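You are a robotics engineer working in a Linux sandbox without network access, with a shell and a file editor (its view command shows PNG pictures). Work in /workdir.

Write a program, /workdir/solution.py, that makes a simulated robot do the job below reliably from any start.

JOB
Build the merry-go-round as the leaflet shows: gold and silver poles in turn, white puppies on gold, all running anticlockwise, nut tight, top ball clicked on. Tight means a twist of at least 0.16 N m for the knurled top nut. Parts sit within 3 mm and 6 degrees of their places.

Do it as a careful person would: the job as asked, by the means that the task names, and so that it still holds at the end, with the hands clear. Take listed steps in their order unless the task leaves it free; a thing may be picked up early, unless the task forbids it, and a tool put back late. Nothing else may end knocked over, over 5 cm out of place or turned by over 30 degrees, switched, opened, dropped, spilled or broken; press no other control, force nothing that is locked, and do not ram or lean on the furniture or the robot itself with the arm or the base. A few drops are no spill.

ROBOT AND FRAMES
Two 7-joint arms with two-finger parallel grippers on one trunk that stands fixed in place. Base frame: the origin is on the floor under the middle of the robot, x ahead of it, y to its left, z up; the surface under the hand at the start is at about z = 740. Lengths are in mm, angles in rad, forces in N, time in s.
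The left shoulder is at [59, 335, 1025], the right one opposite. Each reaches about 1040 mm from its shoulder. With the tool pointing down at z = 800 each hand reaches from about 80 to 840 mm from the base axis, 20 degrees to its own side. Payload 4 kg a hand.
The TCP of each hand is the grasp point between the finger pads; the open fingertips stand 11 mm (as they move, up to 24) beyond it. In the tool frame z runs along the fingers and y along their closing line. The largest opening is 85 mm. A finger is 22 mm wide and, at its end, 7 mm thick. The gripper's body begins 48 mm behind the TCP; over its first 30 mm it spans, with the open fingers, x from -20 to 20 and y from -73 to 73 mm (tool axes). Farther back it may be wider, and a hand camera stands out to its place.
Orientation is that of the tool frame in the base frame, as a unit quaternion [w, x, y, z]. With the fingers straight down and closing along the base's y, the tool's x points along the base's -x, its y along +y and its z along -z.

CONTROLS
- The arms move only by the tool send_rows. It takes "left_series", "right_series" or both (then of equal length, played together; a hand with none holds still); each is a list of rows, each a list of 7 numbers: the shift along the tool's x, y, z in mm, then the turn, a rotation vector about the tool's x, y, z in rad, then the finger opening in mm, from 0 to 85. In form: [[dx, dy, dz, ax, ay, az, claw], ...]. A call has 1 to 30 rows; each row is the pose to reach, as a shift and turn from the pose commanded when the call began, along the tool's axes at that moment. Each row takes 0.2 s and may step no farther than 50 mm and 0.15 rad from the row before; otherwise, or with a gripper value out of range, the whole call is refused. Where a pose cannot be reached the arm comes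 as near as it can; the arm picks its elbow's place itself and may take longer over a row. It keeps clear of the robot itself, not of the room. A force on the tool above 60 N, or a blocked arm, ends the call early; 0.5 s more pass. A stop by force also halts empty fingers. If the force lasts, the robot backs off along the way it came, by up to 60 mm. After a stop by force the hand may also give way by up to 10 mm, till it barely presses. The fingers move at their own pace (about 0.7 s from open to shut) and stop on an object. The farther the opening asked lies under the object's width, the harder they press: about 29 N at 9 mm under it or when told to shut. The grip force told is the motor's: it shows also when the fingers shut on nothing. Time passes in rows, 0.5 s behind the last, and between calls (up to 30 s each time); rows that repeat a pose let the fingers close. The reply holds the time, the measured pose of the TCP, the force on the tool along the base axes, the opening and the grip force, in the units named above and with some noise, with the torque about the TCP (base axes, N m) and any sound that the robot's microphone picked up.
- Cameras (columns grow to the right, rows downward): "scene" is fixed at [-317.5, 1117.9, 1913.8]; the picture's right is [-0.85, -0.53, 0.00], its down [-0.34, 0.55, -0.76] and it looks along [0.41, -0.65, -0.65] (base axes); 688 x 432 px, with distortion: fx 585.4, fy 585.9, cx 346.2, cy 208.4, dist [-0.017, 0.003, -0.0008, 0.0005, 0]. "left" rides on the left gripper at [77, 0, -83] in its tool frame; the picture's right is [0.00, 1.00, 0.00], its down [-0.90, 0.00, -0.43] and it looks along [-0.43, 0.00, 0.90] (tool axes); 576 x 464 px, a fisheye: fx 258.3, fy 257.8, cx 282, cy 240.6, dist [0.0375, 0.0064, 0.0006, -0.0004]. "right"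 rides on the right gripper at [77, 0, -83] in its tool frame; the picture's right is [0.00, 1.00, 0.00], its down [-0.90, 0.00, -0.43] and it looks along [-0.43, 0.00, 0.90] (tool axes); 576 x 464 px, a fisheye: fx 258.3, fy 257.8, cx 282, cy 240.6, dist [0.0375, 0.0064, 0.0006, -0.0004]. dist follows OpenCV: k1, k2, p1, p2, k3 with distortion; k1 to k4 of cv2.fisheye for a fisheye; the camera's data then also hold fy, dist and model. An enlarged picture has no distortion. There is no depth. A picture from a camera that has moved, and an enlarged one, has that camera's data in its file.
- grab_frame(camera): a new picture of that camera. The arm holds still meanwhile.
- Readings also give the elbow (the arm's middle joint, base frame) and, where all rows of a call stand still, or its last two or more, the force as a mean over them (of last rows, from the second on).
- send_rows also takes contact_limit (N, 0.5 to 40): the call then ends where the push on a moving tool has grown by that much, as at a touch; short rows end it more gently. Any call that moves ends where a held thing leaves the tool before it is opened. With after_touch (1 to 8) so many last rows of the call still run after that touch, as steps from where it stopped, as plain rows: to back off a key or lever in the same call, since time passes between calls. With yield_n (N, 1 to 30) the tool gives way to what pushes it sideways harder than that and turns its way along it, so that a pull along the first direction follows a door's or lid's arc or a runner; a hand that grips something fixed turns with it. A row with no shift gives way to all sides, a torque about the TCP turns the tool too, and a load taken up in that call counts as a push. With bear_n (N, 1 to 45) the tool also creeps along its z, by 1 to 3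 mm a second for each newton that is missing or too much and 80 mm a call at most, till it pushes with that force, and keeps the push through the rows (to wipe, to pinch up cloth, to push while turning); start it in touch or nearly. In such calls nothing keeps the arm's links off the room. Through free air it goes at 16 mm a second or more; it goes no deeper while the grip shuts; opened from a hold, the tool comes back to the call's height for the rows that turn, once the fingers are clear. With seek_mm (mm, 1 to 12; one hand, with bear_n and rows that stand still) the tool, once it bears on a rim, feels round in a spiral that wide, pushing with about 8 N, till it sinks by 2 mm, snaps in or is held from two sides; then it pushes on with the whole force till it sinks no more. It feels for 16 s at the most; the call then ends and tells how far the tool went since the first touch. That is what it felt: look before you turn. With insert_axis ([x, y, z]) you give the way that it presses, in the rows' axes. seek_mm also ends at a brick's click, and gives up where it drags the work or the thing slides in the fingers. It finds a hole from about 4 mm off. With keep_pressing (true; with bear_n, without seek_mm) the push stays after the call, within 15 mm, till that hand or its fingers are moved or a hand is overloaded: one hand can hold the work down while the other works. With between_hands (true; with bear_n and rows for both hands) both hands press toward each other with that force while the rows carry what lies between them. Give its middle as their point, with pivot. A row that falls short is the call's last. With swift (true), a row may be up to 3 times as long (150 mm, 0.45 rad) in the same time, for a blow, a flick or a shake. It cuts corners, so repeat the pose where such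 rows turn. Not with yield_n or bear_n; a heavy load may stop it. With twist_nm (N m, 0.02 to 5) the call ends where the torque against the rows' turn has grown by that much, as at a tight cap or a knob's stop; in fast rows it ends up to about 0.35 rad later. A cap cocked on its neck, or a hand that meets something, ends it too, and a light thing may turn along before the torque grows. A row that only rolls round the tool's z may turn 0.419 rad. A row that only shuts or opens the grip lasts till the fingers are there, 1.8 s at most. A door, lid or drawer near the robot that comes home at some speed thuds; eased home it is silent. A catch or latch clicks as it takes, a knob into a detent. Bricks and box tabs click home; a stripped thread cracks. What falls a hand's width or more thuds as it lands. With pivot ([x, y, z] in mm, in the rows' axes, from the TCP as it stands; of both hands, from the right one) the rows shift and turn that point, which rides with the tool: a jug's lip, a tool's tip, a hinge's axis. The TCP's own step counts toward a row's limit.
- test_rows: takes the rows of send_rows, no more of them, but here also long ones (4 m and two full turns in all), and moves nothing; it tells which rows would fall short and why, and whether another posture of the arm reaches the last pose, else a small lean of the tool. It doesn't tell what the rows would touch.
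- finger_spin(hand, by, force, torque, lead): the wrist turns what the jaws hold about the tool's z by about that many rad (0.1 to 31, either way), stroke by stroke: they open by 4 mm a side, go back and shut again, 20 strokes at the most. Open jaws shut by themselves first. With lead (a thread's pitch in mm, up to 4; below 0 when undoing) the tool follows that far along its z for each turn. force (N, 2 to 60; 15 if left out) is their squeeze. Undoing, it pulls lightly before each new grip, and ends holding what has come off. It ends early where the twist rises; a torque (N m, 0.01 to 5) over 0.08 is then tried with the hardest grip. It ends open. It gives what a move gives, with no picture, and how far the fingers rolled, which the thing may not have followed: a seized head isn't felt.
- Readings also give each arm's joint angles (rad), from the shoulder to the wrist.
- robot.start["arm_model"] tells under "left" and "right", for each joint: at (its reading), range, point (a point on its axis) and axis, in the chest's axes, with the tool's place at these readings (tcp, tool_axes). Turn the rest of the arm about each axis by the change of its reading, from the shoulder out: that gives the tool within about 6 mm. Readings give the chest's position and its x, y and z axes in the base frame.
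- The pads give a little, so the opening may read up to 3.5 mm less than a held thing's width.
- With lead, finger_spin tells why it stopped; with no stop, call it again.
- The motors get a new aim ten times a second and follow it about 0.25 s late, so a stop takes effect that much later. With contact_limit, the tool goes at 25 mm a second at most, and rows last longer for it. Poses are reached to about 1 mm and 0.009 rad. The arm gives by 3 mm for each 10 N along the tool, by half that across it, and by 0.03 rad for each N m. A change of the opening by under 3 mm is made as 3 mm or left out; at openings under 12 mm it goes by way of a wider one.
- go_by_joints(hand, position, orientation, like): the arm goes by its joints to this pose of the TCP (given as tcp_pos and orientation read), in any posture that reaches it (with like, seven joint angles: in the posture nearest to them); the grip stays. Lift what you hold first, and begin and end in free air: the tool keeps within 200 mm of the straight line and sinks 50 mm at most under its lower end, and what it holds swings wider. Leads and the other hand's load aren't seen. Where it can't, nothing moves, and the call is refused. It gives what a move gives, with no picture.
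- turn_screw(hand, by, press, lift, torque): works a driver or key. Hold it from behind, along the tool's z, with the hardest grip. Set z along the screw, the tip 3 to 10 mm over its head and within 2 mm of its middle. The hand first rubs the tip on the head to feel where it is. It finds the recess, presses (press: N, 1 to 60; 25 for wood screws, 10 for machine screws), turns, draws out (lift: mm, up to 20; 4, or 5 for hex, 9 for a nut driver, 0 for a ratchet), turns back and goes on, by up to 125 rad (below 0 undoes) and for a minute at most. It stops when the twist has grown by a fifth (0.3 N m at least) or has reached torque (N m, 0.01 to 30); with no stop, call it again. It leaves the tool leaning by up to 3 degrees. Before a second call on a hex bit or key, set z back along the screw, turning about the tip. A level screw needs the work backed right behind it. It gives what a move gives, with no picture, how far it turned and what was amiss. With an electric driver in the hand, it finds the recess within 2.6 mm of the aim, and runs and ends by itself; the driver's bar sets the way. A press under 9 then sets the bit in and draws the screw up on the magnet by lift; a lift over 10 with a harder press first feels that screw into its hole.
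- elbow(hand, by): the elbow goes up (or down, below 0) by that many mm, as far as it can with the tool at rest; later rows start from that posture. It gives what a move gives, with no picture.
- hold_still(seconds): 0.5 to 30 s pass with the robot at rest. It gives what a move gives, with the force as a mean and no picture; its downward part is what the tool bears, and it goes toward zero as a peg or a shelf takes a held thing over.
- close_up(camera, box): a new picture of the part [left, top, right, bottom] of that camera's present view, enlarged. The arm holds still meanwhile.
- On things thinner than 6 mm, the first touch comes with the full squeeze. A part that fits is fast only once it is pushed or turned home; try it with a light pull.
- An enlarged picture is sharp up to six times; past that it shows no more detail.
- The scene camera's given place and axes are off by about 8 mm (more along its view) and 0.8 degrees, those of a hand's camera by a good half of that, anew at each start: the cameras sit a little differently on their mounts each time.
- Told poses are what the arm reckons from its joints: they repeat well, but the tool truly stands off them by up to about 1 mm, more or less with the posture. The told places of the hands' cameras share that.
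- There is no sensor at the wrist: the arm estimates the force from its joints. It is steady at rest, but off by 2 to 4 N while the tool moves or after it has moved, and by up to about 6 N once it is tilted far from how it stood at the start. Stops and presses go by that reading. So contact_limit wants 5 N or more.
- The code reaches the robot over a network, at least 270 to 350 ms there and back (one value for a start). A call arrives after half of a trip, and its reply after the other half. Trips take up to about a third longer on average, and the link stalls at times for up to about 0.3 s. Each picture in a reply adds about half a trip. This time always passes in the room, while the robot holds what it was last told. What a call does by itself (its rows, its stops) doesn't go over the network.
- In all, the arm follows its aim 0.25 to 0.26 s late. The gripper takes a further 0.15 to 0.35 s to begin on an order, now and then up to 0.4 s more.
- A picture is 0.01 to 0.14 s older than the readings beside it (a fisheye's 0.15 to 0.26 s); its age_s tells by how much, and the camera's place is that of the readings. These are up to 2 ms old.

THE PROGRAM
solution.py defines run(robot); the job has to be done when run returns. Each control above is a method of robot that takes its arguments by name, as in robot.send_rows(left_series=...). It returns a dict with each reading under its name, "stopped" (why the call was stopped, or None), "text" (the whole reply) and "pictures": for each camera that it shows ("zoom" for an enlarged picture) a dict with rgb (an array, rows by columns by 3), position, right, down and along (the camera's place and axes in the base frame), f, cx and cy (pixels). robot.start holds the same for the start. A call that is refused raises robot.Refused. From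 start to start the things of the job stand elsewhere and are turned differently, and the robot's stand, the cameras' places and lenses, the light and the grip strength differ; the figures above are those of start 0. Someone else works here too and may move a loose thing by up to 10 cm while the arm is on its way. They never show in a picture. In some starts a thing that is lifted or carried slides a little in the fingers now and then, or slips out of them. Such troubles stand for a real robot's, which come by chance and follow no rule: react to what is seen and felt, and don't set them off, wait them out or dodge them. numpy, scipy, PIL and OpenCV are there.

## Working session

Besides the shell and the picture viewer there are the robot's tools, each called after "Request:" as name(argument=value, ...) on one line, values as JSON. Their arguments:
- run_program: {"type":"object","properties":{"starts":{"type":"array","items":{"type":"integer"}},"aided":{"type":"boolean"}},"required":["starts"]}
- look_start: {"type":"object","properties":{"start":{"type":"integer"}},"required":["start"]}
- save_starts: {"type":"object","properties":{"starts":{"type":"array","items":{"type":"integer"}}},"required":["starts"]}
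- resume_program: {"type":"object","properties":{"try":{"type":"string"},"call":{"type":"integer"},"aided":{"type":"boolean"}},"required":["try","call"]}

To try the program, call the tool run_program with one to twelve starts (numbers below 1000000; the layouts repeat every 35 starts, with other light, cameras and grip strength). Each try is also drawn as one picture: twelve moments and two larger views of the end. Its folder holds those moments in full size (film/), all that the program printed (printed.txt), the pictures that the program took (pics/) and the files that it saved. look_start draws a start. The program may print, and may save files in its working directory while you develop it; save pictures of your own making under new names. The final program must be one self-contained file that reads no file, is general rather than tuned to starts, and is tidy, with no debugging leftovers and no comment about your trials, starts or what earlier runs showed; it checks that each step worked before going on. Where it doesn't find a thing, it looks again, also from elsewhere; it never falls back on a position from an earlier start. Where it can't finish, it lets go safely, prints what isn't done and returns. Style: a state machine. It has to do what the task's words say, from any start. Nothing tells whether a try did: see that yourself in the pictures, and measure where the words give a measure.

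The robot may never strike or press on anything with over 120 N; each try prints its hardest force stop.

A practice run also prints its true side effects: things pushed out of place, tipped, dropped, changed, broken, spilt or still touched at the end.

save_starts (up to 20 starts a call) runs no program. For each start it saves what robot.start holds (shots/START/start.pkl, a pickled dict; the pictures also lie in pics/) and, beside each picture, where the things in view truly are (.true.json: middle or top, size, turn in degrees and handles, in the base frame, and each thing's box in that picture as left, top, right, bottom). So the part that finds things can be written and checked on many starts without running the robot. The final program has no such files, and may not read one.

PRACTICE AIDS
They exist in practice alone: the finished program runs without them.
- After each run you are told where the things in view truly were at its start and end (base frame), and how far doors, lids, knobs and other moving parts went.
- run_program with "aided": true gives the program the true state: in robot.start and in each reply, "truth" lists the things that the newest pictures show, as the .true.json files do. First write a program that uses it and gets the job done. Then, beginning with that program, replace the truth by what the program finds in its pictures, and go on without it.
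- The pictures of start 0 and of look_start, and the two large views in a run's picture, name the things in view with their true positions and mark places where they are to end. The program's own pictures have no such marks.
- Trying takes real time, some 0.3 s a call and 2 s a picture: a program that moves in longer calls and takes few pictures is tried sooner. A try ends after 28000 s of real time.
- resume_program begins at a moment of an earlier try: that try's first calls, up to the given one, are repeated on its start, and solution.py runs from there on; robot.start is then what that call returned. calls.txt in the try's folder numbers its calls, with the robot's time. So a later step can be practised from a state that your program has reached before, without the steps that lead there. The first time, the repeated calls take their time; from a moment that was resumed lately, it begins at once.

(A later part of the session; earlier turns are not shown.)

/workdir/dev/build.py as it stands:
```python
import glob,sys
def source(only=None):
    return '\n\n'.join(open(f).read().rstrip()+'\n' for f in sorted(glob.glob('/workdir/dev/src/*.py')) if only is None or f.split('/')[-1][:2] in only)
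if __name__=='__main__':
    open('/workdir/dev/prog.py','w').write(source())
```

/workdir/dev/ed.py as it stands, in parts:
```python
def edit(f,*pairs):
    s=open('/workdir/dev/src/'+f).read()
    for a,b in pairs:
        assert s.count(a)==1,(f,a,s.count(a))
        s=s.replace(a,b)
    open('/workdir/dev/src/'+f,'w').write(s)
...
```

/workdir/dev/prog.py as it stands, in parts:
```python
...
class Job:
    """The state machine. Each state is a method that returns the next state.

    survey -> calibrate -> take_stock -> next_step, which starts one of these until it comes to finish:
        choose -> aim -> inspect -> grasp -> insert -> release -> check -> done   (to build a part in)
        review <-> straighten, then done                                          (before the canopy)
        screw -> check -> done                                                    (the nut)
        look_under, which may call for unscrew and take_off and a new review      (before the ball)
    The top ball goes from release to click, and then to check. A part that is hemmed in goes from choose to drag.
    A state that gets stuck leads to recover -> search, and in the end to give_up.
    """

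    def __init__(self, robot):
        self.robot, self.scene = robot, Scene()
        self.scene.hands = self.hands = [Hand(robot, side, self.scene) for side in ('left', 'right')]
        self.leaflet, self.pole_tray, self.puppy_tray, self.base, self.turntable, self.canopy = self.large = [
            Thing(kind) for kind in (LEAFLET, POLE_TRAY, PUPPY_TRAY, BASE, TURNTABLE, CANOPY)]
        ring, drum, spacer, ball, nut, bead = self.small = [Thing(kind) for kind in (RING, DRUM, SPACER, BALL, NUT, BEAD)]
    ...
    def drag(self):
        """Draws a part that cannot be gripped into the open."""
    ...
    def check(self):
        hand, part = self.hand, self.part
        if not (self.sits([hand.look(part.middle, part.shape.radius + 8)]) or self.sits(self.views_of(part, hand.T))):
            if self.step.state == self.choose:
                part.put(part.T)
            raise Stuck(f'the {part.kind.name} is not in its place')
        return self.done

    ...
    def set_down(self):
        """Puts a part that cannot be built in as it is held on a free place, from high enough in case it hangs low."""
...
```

```bash
cd /workdir/dev; python3 - <<'E'
from ed import edit
edit('70_job.py',('''    The top ball goes from release to click, and then to check. A part that is hemmed in goes from choose to drag.
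''','''    The top ball goes from release to click, and then to check. A part that is hemmed in goes from choose to drag,
    and one that is badly held from insert to set_down.
'''))
E
python3 build.py; python3 -m pyflakes prog.py 2>&1 | head; python3 -c "import prog" && cp prog.py solution_v11.py && rm -rf src_v11 && cp -r src src_v11 && cp prog.py ../solution.py; diff solution_v10.py ../solution.py; head -20 ../solution.py
```

```text
python3.13: No module named pyflakes
505c505
<     """A puppy is held by its flanks; one that lies on a flank, from nose to tail or from a foot to what is above it."""
---
>     """A puppy is held by its flanks; one that lies on a flank, from nose to tail."""
511,513c511,519
<         for roll in (np.pi / 2, -np.pi / 2):
<             grips += low_styles(35.6, [18.5, 0, 20.3], overlap, (0, 25, -25), cost, turn(X, roll) @ half_turn)
<             grips += low_styles(32.5, [-22, 0, 17.4], overlap, (0, 25, -25), cost + 2, turn(X, roll) @ half_turn)
---
>     return grips
> 
> 
> def foot_styles(half_turn):
>     """Grips from a lying puppy's foot to what is above it. They serve to move it into the open, not to put it on its pole."""
>     grips = []
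>     for (overlap, cost), roll in itertools.product(((4.5, 3), (2, 5)), (np.pi / 2, -np.pi / 2)):
>         grips += low_styles(38.8, [18.5, 0, 19.6], overlap, (0, 25, -25), cost, turn(X, roll) @ half_turn)
>         grips += low_styles(32.5, [-22, 0, 17.4], overlap, (0, 25, -25), cost + 2, turn(X, roll) @ half_turn)
617,618c623,625
< WHITE_PUPPY = Kind('white puppy', puppy_shape(WHITE), WHITE, PUPPY_RESTS, PUPPY_GRIPS, spins(1), spins(1))
< BROWN_PUPPY = Kind('brown puppy', puppy_shape(BROWN), BROWN, PUPPY_RESTS, PUPPY_GRIPS, spins(1), spins(1))
---
> FOOT_GRIPS = foot_styles(np.eye(3)) + foot_styles(turn(Z, np.pi))
> WHITE_PUPPY = Kind('white puppy', puppy_shape(WHITE), WHITE, PUPPY_RESTS, PUPPY_GRIPS + FOOT_GRIPS, spins(1), spins(1))
> BROWN_PUPPY = Kind('brown puppy', puppy_shape(BROWN), BROWN, PUPPY_RESTS, PUPPY_GRIPS + FOOT_GRIPS, spins(1), spins(1))
1714c1721
< PATIENCE, PITCH = 9, 1.25
---
> PATIENCE, REWORKS, PITCH, HANG = 9, 5, 1.25, 25.0
1730c1737,1738
<     The top ball goes from release to click, and then to check. A part that is hemmed in goes from choose to drag.
---
>     The top ball goes from release to click, and then to check. A part that is hemmed in goes from choose to drag,
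>     and one that is badly held from insert to set_down.
1748c1756
<         puppies = [Step(self.choose, puppy, pole, pose((collar - 7) * Z, turn(Z, np.pi / 2)), POLE_TOP - collar)
---
>         puppies = [Step(self.choose, puppy, pole, pose((collar - 7) * Z, turn(Z, np.pi / 2)), POLE_TOP - collar, PUPPY_GRIPS)
1946c1954
<         return next((step for step in (step._replace(grips=grips) for step in steps) if self.plan(self.hands, step)), None)
---
>         return next((step for step in (step._replace(grips=grips or step.grips) for step in steps) if self.plan(self.hands, step)), None)
2097c2105,2106
<         part.fumbles.clear()
---
>         if self.setbacks < 2:
>             part.fumbles.clear()
2103a2113
>         part.fumbles.clear()
2111c2121
<         """Measures how the part lies in the fingers, and gives the picture that shows it."""
---
>         """Measures how the part lies in the fingers; gives the picture that shows it, or None if it is not made out."""
2117,2120c2127,2129
<         if quality > 0.35:
<             hand.grip = inverse(view.tool) @ T
<         elif self.step.carrier:
<             raise Stuck(f'the {part.kind.name} is not seen in the fingers')
---
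>         if quality < self.demand - 0.2:
>             return None
>         hand.grip = inverse(view.tool) @ T
2155a2165
>         allowed = 15 + step.entry if not step.carrier else 7 + 2 * self.setbacks if step.entry > 20 else 3.5
2158c2168
<             if short < (15 if not step.carrier else 7 if step.entry > 20 else 3.5):
---
>             if short < allowed:
2180a2191,2194
>         if carrier and not view:
>             print(f'insert: the {part.kind.name} does not lie in the fingers as it was taken')
>             self.setbacks += 1
>             return self.set_down
2328c2342
<         if self.reworks > 3:
---
>         if self.reworks > REWORKS:
2440c2454
<         """Puts a part that cannot be built in as it is held on a free place of the table."""
---
>         """Puts a part that cannot be built in as it is held on a free place, from high enough in case it hangs low."""
2442,2446c2456,2460
<         held = hand.T @ hand.grip
<         rest = max(part.kind.rests, key=lambda rest: rest[2, :3] @ held[2, :3] + 0.01 * np.trace(rest[:3, :3].T @ held[:3, :3]))
<         for aside in self.asides(part, [rest]):
<             if plan_place(hand, part, self.pick.style.width, hand.grip, aside.seat, 0.0):
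<                 self.steps[:not self.step.carrier] = [aside]
---
>         up = (hand.T @ hand.grip)[2, :3]
>         stances = sorted(part.kind.stances, key=lambda rests: -rests[0][2, :3] @ up)
>         for aside in (aside for rests in stances for aside in self.asides(part, rests)):
>             if plan_place(hand, part, self.pick.style.width, hand.grip, aside.seat, HANG):
>                 self.steps[:not self.step.carrier] = [aside._replace(entry=HANG)]
"""Builds the puppy merry-go-round as its leaflet shows.

Every part has a geometric model. The hand cameras find the parts by colour and then measure them by
fitting the models' edges to close pictures. Grips, views and paths are chosen by testing a model of
the gripper against those of the things. The class Job at the end is the state machine.
"""
import contextlib
import functools
import itertools
from collections import Counter, namedtuple

import cv2
import numpy as np
from scipy.spatial import KDTree
from scipy.spatial.transform import Rotation


# ---------------------------------------------------------------- geometry

X, Y, Z = np.eye(3)
```

Request:
run_program(starts=[128,129,130,131,132,133], aided=false)

```text
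start 128: the program ran to its end; ended at 2880 s after 1144 calls; force stops 0; side effects: none; picture: runs/050_start128/film.png
truly, at the start (base frame, mm): round red base middle [411.0, 57.0, 847.0], turned -2.0 degrees; white bearing ring middle [319.0, -204.0, 762.0], turned -90.0 degrees; teal turntable middle [508.0, 315.0, 772.0], turned -87.0 degrees; gold pole middle [373.0, -95.0, 806.0], turned -90.0 degrees; white wooden puppy middle [378.0, 385.0, 777.0], turned -87.0 degrees; silver pole middle [373.0, -133.0, 806.0], turned -90.0 degrees; brown wooden puppy middle [382.0, 307.0, 777.0], turned -87.0 degrees; gold pole middle [373.0, -209.0, 806.0], turned -90.0 degrees; white wooden puppy middle [387.0, 229.0, 777.0], turned -87.0 degrees; silver pole middle [373.0, -171.0, 806.0], turned -90.0 degrees; brown wooden puppy middle [326.0, 382.0, 777.0], turned -87.0 degrees; gold pole middle [373.0, -247.0, 806.0], turned -90.0 degrees; white wooden puppy middle [331.0, 304.0, 777.0], turned -87.0 degrees; silver pole middle [373.0, -285.0, 806.0], turned -90.0 degrees; brown wooden puppy middle [335.0, 226.0, 777.0], turned -87.0 degrees; striped drum middle [319.0, -102.0, 780.0], turned -90.0 degrees
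truly, at the end (base frame, mm): round red base middle [410.0, 56.0, 847.0], turned -2.0 degrees; teal turntable middle [410.0, 56.0, 786.0], turned -113.0 degrees; striped canopy middle [410.0, 56.0, 892.0], turned -75.0 degrees; teal bead middle [410.0, 56.0, 924.0], turned 55.0 degrees; knurled top nut middle [410.0, 56.0, 939.0], turned -34.0 degrees; red top ball middle [410.0, 56.0, 961.0], turned -68.0 degrees; puppy holder middle [450.0, 312.0, 755.0], turned -87.0 degrees; canopy holder middle [435.0, -190.0, 760.0], turned -90.0 degrees

start 129: the program ran to its end; ended at 1904 s after 874 calls; force stops 0; side effects: none; picture: runs/050_start129/film.png
truly, at the start (base frame, mm): round red base middle [525.0, -28.0, 847.0], turned -85.0 degrees; white bearing ring middle [369.0, -304.0, 762.0], turned -90.0 degrees; teal turntable middle [543.0, 210.0, 772.0], turned -90.0 degrees; gold pole middle [423.0, -195.0, 806.0], turned -90.0 degrees; white wooden puppy middle [417.0, 287.0, 777.0], turned -90.0 degrees; silver pole middle [423.0, -233.0, 806.0], turned -90.0 degrees; brown wooden puppy middle [417.0, 209.0, 777.0], turned -90.0 degrees; gold pole middle [423.0, -309.0, 806.0], turned -90.0 degrees; white wooden puppy middle [417.0, 131.0, 777.0], turned -90.0 degrees; silver pole middle [423.0, -271.0, 806.0], turned -90.0 degrees; brown wooden puppy middle [365.0, 287.0, 777.0], turned -90.0 degrees; gold pole middle [423.0, -347.0, 806.0], turned -90.0 degrees; white wooden puppy middle [365.0, 209.0, 777.0], turned -90.0 degrees; silver pole middle [423.0, -385.0, 806.0], turned -90.0 degrees; brown wooden puppy middle [365.0, 131.0, 777.0], turned -90.0 degrees; striped drum middle [369.0, -202.0, 780.0], turned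 -90.0 degrees
truly, at the end (base frame, mm): round red base middle [525.0, -28.0, 847.0], turned -85.0 degrees; teal turntable middle [525.0, -28.0, 786.0], turned -99.0 degrees; gold pole middle [575.0, -68.0, 827.0], turned -39.0 degrees; white wooden puppy middle [576.0, -68.0, 836.0], turned 50.0 degrees; silver pole middle [585.0, -5.0, 827.0], turned -69.0 degrees; brown wooden puppy middle [475.0, 12.0, 817.0], turned -130.0 degrees; gold pole middle [536.0, 35.0, 827.0], turned -9.0 degrees; white wooden puppy middle [466.0, -52.0, 836.0], turned -69.0 degrees; silver pole middle [476.0, 13.0, 827.0], turned 51.0 degrees; gold pole middle [466.0, -51.0, 827.0], turned 21.0 degrees; white wooden puppy middle [535.0, 35.0, 836.0], turned 171.0 degrees; silver pole middle [515.0, -91.0, 827.0], turned 171.0 degrees; brown wooden puppy middle [516.0, -91.0, 817.0], turned -9.0 degrees; striped drum middle [526.0, -28.0, 822.0], turned 64.0 degrees; yellow column middle [525.0, -28.0, 860.0], turned 65.0 degrees; striped canopy middle [525.0, -28.0, 892.0], turned -54.0 degrees
insert: the white puppy slipped out of the fingers

start 130: the program ran to its end; ended at 1813 s after 854 calls; force stops 0; side effects: none; picture: runs/050_start130/film.png
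truly, at the start (base frame, mm): round red base middle [433.0, 56.0, 847.0], turned -81.0 degrees; white bearing ring middle [319.0, -204.0, 762.0], turned -90.0 degrees; teal turntable middle [493.0, 310.0, 772.0], turned -90.0 degrees; gold pole middle [373.0, -95.0, 806.0], turned -90.0 degrees; white wooden puppy middle [367.0, 387.0, 777.0], turned -90.0 degrees; silver pole middle [373.0, -133.0, 806.0], turned -90.0 degrees; brown wooden puppy middle [367.0, 309.0, 777.0], turned -90.0 degrees; gold pole middle [373.0, -209.0, 806.0], turned -90.0 degrees; white wooden puppy middle [367.0, 231.0, 777.0], turned -90.0 degrees; silver pole middle [373.0, -171.0, 806.0], turned -90.0 degrees; brown wooden puppy middle [315.0, 387.0, 777.0], turned -90.0 degrees; gold pole middle [373.0, -247.0, 806.0], turned -90.0 degrees; white wooden puppy middle [315.0, 309.0, 777.0], turned -90.0 degrees; silver pole middle [373.0, -285.0, 806.0], turned -90.0 degrees; brown wooden puppy middle [315.0, 231.0, 777.0], turned -90.0 degrees; striped drum middle [286.0, -102.0, 780.0], turned -27.0 degrees
truly, at the end (base frame, mm): round red base middle [433.0, 56.0, 847.0], turned -81.0 degrees; white bearing ring middle [433.0, 56.0, 768.0], turned -178.0 degrees; teal turntable middle [433.0, 56.0, 786.0], turned -119.0 degrees; gold pole middle [465.0, 1.0, 827.0], turned -149.0 degrees; white wooden puppy middle [466.0, 1.0, 836.0], turned 31.0 degrees; brown wooden puppy middle [497.0, 57.0, 817.0], turned 90.0 degrees; white wooden puppy middle [368.0, 55.0, 836.0], turned -89.0 degrees; silver pole middle [401.0, 0.0, 827.0], turned -119.0 degrees; brown wooden puppy middle [402.0, -1.0, 817.0], turned -30.0 degrees; gold pole middle [368.0, 55.0, 827.0], turned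 90.0 degrees; brown wooden puppy middle [399.0, 110.0, 817.0], turned -149.0 degrees; striped drum middle [433.0, 56.0, 822.0], turned -25.0 degrees; striped canopy middle [433.0, 56.0, 892.0], turned -73.0 degrees; teal bead middle [433.0, 56.0, 924.0], turned 114.0 degrees; knurled top nut middle [433.0, 56.0, 939.0], turned 105.0 degrees; red top ball middle [433.0, 56.0, 961.0], turned -65.0 degrees
grasp: the white puppy does not lie as it was measured

start 131: the program ran to its end; ended at 1917 s after 855 calls; force stops 0; side effects: none; picture: runs/050_start131/film.png
truly, at the start (base frame, mm): round red base middle [452.0, 114.0, 847.0], turned 84.0 degrees; white bearing ring middle [319.0, -154.0, 762.0], turned -90.0 degrees; teal turntable middle [493.0, 360.0, 772.0], turned -90.0 degrees; gold pole middle [373.0, -45.0, 806.0], turned -90.0 degrees; white wooden puppy middle [367.0, 437.0, 777.0], turned -90.0 degrees; silver pole middle [373.0, -83.0, 806.0], turned -90.0 degrees; brown wooden puppy middle [367.0, 359.0, 777.0], turned -90.0 degrees; gold pole middle [373.0, -159.0, 806.0], turned -90.0 degrees; white wooden puppy middle [367.0, 281.0, 777.0], turned -90.0 degrees; silver pole middle [373.0, -121.0, 806.0], turned -90.0 degrees; brown wooden puppy middle [315.0, 437.0, 777.0], turned -90.0 degrees; gold pole middle [373.0, -197.0, 806.0], turned -90.0 degrees; white wooden puppy middle [315.0, 359.0, 777.0], turned -90.0 degrees; silver pole middle [373.0, -235.0, 806.0], turned -90.0 degrees; brown wooden puppy middle [315.0, 281.0, 777.0], turned -90.0 degrees; striped drum middle [319.0, -52.0, 780.0], turned -90.0 degrees
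truly, at the end (base frame, mm): round red base middle [452.0, 114.0, 847.0], turned 84.0 degrees; white bearing ring middle [452.0, 114.0, 768.0], turned 169.0 degrees; teal turntable middle [452.0, 114.0, 786.0], turned -114.0 degrees; gold pole middle [389.0, 107.0, 827.0], turned 6.0 degrees; white wooden puppy middle [478.0, 172.0, 836.0], turned 156.0 degrees; brown wooden puppy middle [426.0, 55.0, 817.0], turned -24.0 degrees; white wooden puppy middle [389.0, 106.0, 836.0], turned -84.0 degrees; silver pole middle [426.0, 55.0, 827.0], turned 66.0 degrees; brown wooden puppy middle [414.0, 165.0, 817.0], turned -144.0 degrees; striped canopy middle [451.0, 114.0, 892.0], turned -100.0 degrees; teal bead middle [452.0, 114.0, 924.0], turned -101.0 degrees; knurled top nut middle [452.0, 114.0, 939.0], turned -65.0 degrees; red top ball middle [452.0, 114.0, 961.0], turned -70.0 degrees; puppy holder middle [435.0, 360.0, 755.0], turned -90.0 degrees

start 132: the program ran to its end; ended at 1969 s after 883 calls; force stops 0; side effects: none; picture: runs/050_start132/film.png
truly, at the start (base frame, mm): round red base middle [566.0, 20.0, 847.0], turned 84.0 degrees; white bearing ring middle [469.0, -254.0, 762.0], turned -90.0 degrees; teal turntable middle [643.0, 260.0, 772.0], turned -90.0 degrees; gold pole middle [523.0, -145.0, 806.0], turned -90.0 degrees; white wooden puppy middle [517.0, 337.0, 777.0], turned -90.0 degrees; silver pole middle [523.0, -183.0, 806.0], turned -90.0 degrees; brown wooden puppy middle [517.0, 259.0, 777.0], turned -90.0 degrees; gold pole middle [523.0, -259.0, 806.0], turned -90.0 degrees; white wooden puppy middle [517.0, 181.0, 777.0], turned -90.0 degrees; silver pole middle [523.0, -221.0, 806.0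], turned -90.0 degrees; brown wooden puppy middle [465.0, 337.0, 777.0], turned -90.0 degrees; gold pole middle [523.0, -297.0, 806.0], turned -90.0 degrees; white wooden puppy middle [465.0, 259.0, 777.0], turned -90.0 degrees; silver pole middle [523.0, -335.0, 806.0], turned -90.0 degrees; brown wooden puppy middle [465.0, 181.0, 777.0], turned -90.0 degrees; striped drum middle [438.0, -151.0, 780.0], turned -145.0 degrees
truly, at the end (base frame, mm): round red base middle [566.0, 20.0, 847.0], turned 84.0 degrees; teal turntable middle [565.0, 20.0, 786.0], turned -88.0 degrees; white wooden puppy middle [511.0, -14.0, 836.0], turned -53.0 degrees; brown wooden puppy middle [568.0, -43.0, 817.0], turned 1.0 degrees; gold pole middle [622.0, -10.0, 827.0], turned -118.0 degrees; white wooden puppy middle [563.0, 84.0, 836.0], turned -178.0 degrees; silver pole middle [620.0, 54.0, 827.0], turned -58.0 degrees; brown wooden puppy middle [509.0, 50.0, 817.0], turned -119.0 degrees; gold pole middle [511.0, -13.0, 827.0], turned 35.0 degrees; white wooden puppy middle [622.0, -9.0, 836.0], turned 61.0 degrees; silver pole middle [567.0, -44.0, 827.0], turned 1.0 degrees; striped drum middle [565.0, 21.0, 822.0], turned -144.0 degrees; yellow column middle [565.0, 21.0, 860.0], turned 62.0 degrees; striped canopy middle [566.0, 20.0, 892.0], turned -26.0 degrees; teal bead middle [565.0, 20.0, 924.0], turned -86.0 degrees; knurled top nut middle [566.0, 20.0, 939.0], turned 154.0 degrees
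insert: the turntable slipped out of the fingers
inspect: the turntable is not where it was

start 133: the program ran to its end; ended at 1861 s after 857 calls; force stops 0; side effects: none; picture: runs/050_start133/film.png
truly, at the start (base frame, mm): round red base middle [591.0, 27.0, 847.0], turned 91.0 degrees; white bearing ring middle [423.0, -256.0, 762.0], turned -86.0 degrees; teal turntable middle [593.0, 260.0, 772.0], turned -90.0 degrees; gold pole middle [469.0, -143.0, 806.0], turned -86.0 degrees; white wooden puppy middle [467.0, 337.0, 777.0], turned -90.0 degrees; silver pole middle [472.0, -181.0, 806.0], turned -86.0 degrees; brown wooden puppy middle [467.0, 259.0, 777.0], turned -90.0 degrees; gold pole middle [477.0, -257.0, 806.0], turned -86.0 degrees; white wooden puppy middle [467.0, 181.0, 777.0], turned -90.0 degrees; silver pole middle [474.0, -219.0, 806.0], turned -86.0 degrees; brown wooden puppy middle [415.0, 337.0, 777.0], turned -90.0 degrees; gold pole middle [480.0, -295.0, 806.0], turned -86.0 degrees; white wooden puppy middle [415.0, 259.0, 777.0], turned -90.0 degrees; silver pole middle [483.0, -332.0, 806.0], turned -86.0 degrees; brown wooden puppy middle [415.0, 181.0, 777.0], turned -90.0 degrees; striped drum middle [416.0, -154.0, 780.0], turned -86.0 degrees
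truly, at the end (base frame, mm): round red base middle [591.0, 27.0, 847.0], turned 91.0 degrees; teal turntable middle [591.0, 26.0, 786.0], turned -97.0 degrees; gold pole middle [650.0, 51.0, 827.0], turned -69.0 degrees; white wooden puppy middle [650.0, 52.0, 836.0], turned 111.0 degrees; silver pole middle [532.0, 1.0, 827.0], turned 23.0 degrees; brown wooden puppy middle [642.0, -12.0, 817.0], turned 53.0 degrees; gold pole middle [583.0, -37.0, 827.0], turned -7.0 degrees; white wooden puppy middle [540.0, 65.0, 836.0], turned -127.0 degrees; silver pole middle [642.0, -12.0, 827.0], turned -127.0 degrees; brown wooden puppy middle [598.0, 90.0, 817.0], turned 173.0 degrees; white wooden puppy middle [584.0, -37.0, 836.0], turned -7.0 degrees; silver pole middle [599.0, 90.0, 827.0], turned -7.0 degrees; brown wooden puppy middle [532.0, 1.0, 817.0], turned -67.0 degrees; striped drum middle [591.0, 27.0, 822.0], turned 65.0 degrees; yellow column middle [591.0, 27.0, 860.0], turned 60.0 degrees; striped canopy middle [592.0, 27.0, 892.0], turned -94.0 degrees
survey: the turntable is not to be seen
```

```bash
cd /workdir; cat dev/eye2.py; python3 dev/eye2.py 050_start128 050_start129 050_start130 2>&1 | tail -5; cp dev/m1.png dev/m_a.png; python3 dev/eye2.py 050_start131 050_start132 050_start133 2>&1 | tail -5; cp dev/m1.png dev/m_b.png; cmp solution.py dev/solution_v11.py && echo v11
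```

```text
"""one row per run: the side pictures of look_under (last 6 pairs), turned upright, and the last zoom"""
import sys,glob,json,os,numpy as np,cv2
rows=[]
for run in sys.argv[1:]:
    fs=sorted(glob.glob(run+'/pics/*_zoom.png'),key=lambda f:int(os.path.basename(f).split('_')[0]))
    side=[]
    for f in fs[-24:]:
        j=json.load(open(f[:-3]+'json'))
        side.append((f,j))
    # the look_under pictures come before the ball's
    ims=[]
    for f,j in side:
        im=cv2.imread(f)
        if j['down'][2]>0: im=im[::-1,::-1]
        im=cv2.resize(np.ascontiguousarray(im),(160,160),interpolation=cv2.INTER_AREA)
        cv2.putText(im,os.path.basename(f).split('_')[0],(2,155),0,0.4,(0,255,255),1)
        ims.append(im)
    for k in (0,12):
        row=np.hstack(ims[k:k+12]); cv2.putText(row,run.split('/')[-1],(2,14),0,0.5,(0,255,255),1); rows.append(row)
cv2.imwrite('/workdir/dev/m1.png',np.vstack(rows))
    row=np.hstack(ims[k:k+12]); cv2.putText(row,run.split('/')[-1],(2,14),0,0.5,(0,255,255),1); rows.append(row)
    return _nx.concatenate(arrs, 1, dtype=dtype, casting=casting)
           ~~~~~~~~~~~~~~~^^^^^^^^^^^^^^^^^^^^^^^^^^^^^^^^^^^^^^^
ValueError: need at least one array to concatenate
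    row=np.hstack(ims[k:k+12]); cv2.putText(row,run.split('/')[-1],(2,14),0,0.5,(0,255,255),1); rows.append(row)
    return _nx.concatenate(arrs, 1, dtype=dtype, casting=casting)
           ~~~~~~~~~~~~~~~^^^^^^^^^^^^^^^^^^^^^^^^^^^^^^^^^^^^^^^
ValueError: need at least one array to concatenate
v11
```

```bash
cd /workdir; python3 dev/eye2.py runs/050_start128 runs/050_start129 runs/050_start130; cp dev/m1.png dev/m_a.png; python3 dev/eye2.py runs/050_start131 runs/050_start132 runs/050_start133; cp dev/m1.png dev/m_b.png; for d in runs/050_*; do echo "== $d"; cat $d/printed.txt; grep -c finger_spin $d/calls.txt; grep finger_spin $d/calls.txt | cut -c1-200; grep -i "snap\|click" $d/calls.txt | cut -c1-160 | tail -2; done
```

```text
== runs/050_start128
9
740 1558.9 s finger_spin
741 1619.0 s finger_spin
742 1672.7 s finger_spin
785 1831.7 s finger_spin
786 1904.2 s finger_spin
787 1974.8 s finger_spin
1011 2460.5 s finger_spin
1012 2520.2 s finger_spin
1013 2585.3 s finger_spin
== runs/050_start129
insert: the white puppy slipped out of the fingers
3
768 1571.9 s finger_spin
769 1632.9 s finger_spin
770 1685.2 s finger_spin
== runs/050_start130
grasp: the white puppy does not lie as it was measured
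3
750 1499.1 s finger_spin
751 1558.9 s finger_spin
752 1612.6 s finger_spin
== runs/050_start131
3
747 1594.9 s finger_spin
748 1654.4 s finger_spin
749 1717.6 s finger_spin
== runs/050_start132
insert: the turntable slipped out of the fingers
inspect: the turntable is not where it was
3
781 1638.0 s finger_spin
782 1698.8 s finger_spin
783 1751.9 s finger_spin
== runs/050_start133
survey: the turntable is not to be seen
3
753 1530.3 s finger_spin
754 1591.3 s finger_spin
755 1644.6 s finger_spin
```

View /workdir/dev/m_a.png

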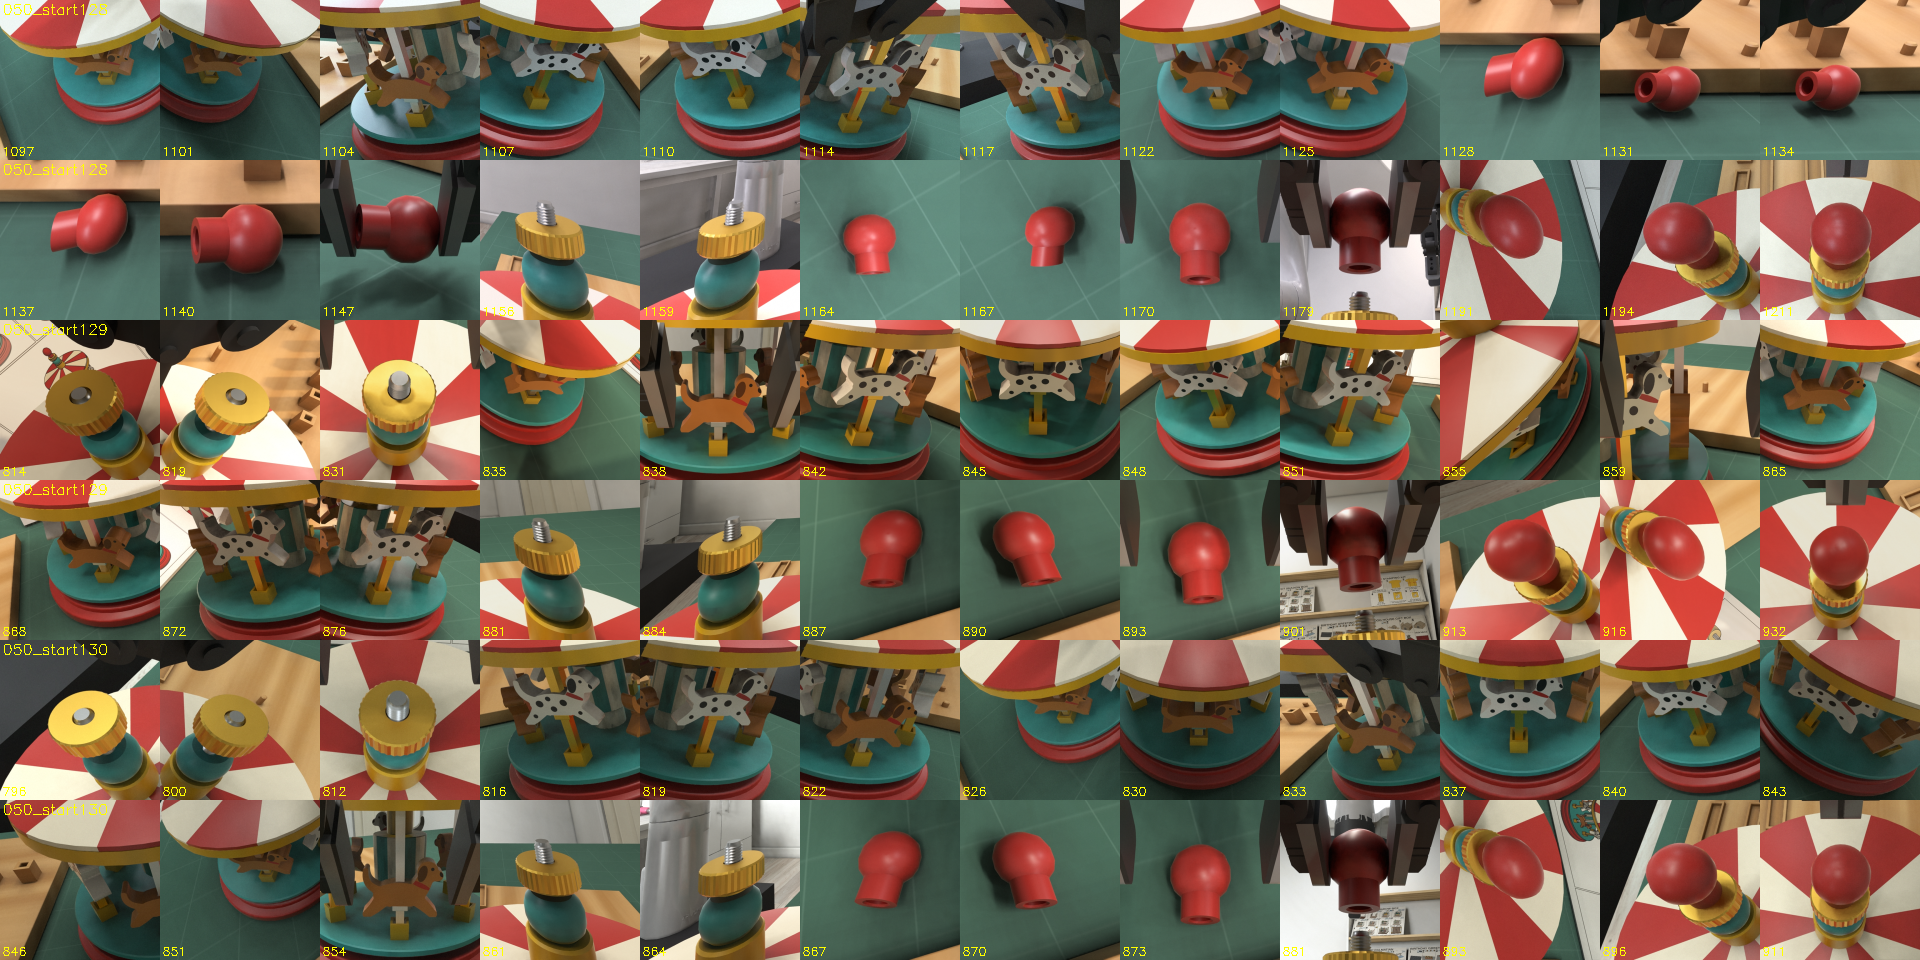

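View /workdir/dev/m_b.png

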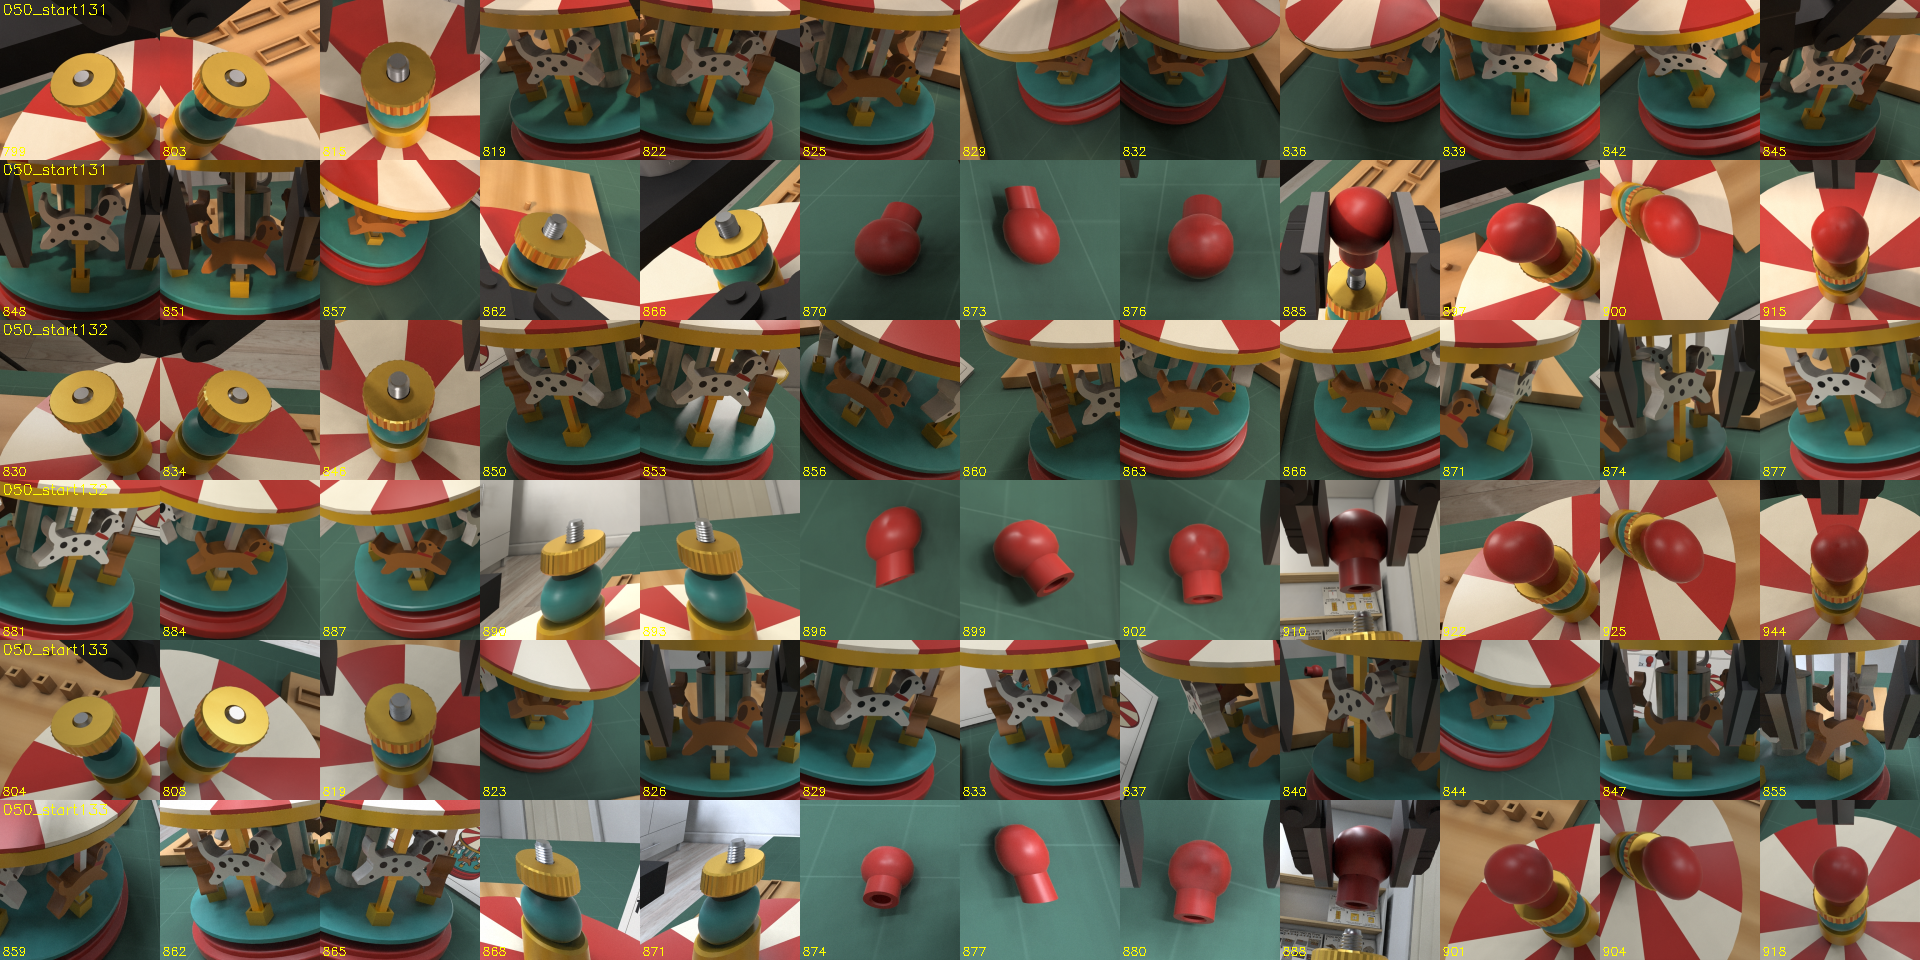

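View /workdir/runs/050_start128/film.png

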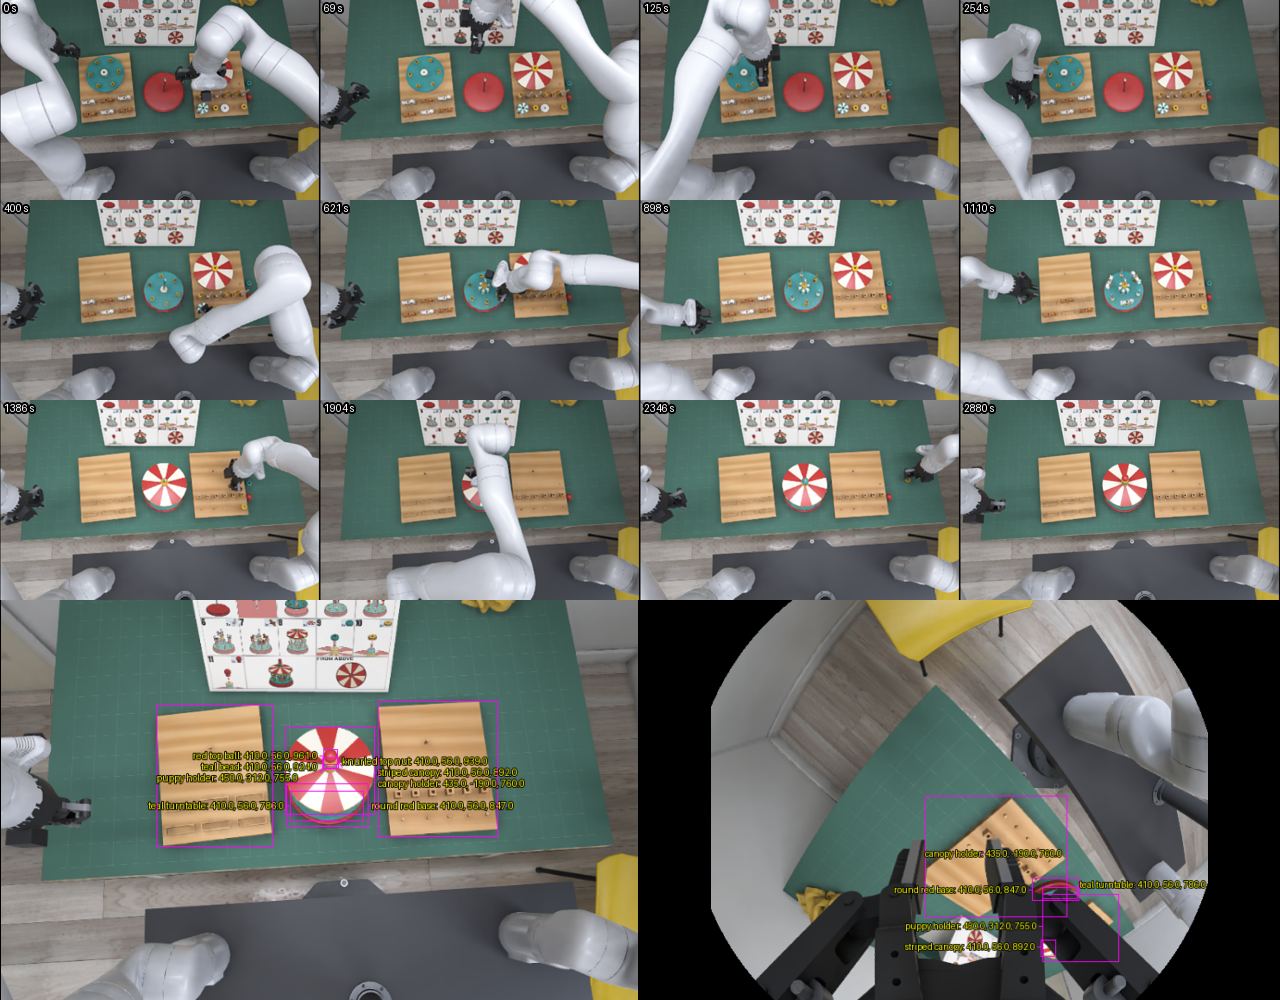

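```bash
cd /workdir; ls runs/050_start128 runs/050_start128/film; python3 - <<'E'
import numpy as np
R={129:((525,-28),-99,[(576,-68,50),(475,12,-130),(466,-52,-69),(535,35,171),(516,-91,-9)]),
130:((433,56),-119,[(466,1,31),(497,57,90),(368,55,-89),(402,-1,-30),(399,110,-149)]),
131:((452,114),-114,[(478,172,156),(426,55,-24),(389,106,-84),(414,165,-144)]),
132:((565,20),-88,[(511,-14,-53),(568,-43,1),(563,84,-178),(509,50,-119),(622,-9,61)]),
133:((591,26),-97,[(650,52,111),(642,-12,53),(540,65,-127),(598,90,173),(584,-37,-7),(532,1,-67)])}
for k,(c,y,P) in R.items():
    out=[]
    for px,py,t in P:
        a=np.degrees(np.arctan2(py-c[1],px-c[0])); s=a-((a-y+30)%60-30)
        out.append((round((t-s-90+180)%360-180),round(float(np.hypot(px-c[0]-64*np.cos(np.radians(s)),py-c[1]-64*np.sin(np.radians(s)))),1)))
    print(k,'(deg, mm)',out)
E
```

```text
runs/050_start128:
calls.txt
film
film.png
pics
printed.txt
solution.py

runs/050_start128/film:
00_0s.png
01_69s.png
02_125s.png
03_254s.png
04_400s.png
05_621s.png
06_898s.png
07_1110s.png
08_1386s.png
09_1904s.png
10_2346s.png
11_2880s.png
129 (deg, mm) [(-1, 1.3), (-1, 0.4), (0, 1.3), (0, 0.2), (0, 1.0)]
130 (deg, mm) [(0, 0.1), (-1, 0.1), (0, 1.0), (-1, 1.0), (0, 1.3)]
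131 (deg, mm) [(0, 0.5), (0, 0.5), (0, 1.5), (0, 0.9)]
132 (deg, mm) [(5, 0.3), (-1, 1.2), (0, 0.2), (-1, 0.5), (-1, 1.2)]
133 (deg, mm) [(-2, 1.0), (0, 0.5), (0, 0.5), (0, 0.9), (0, 1.0), (0, 0.1)]
```

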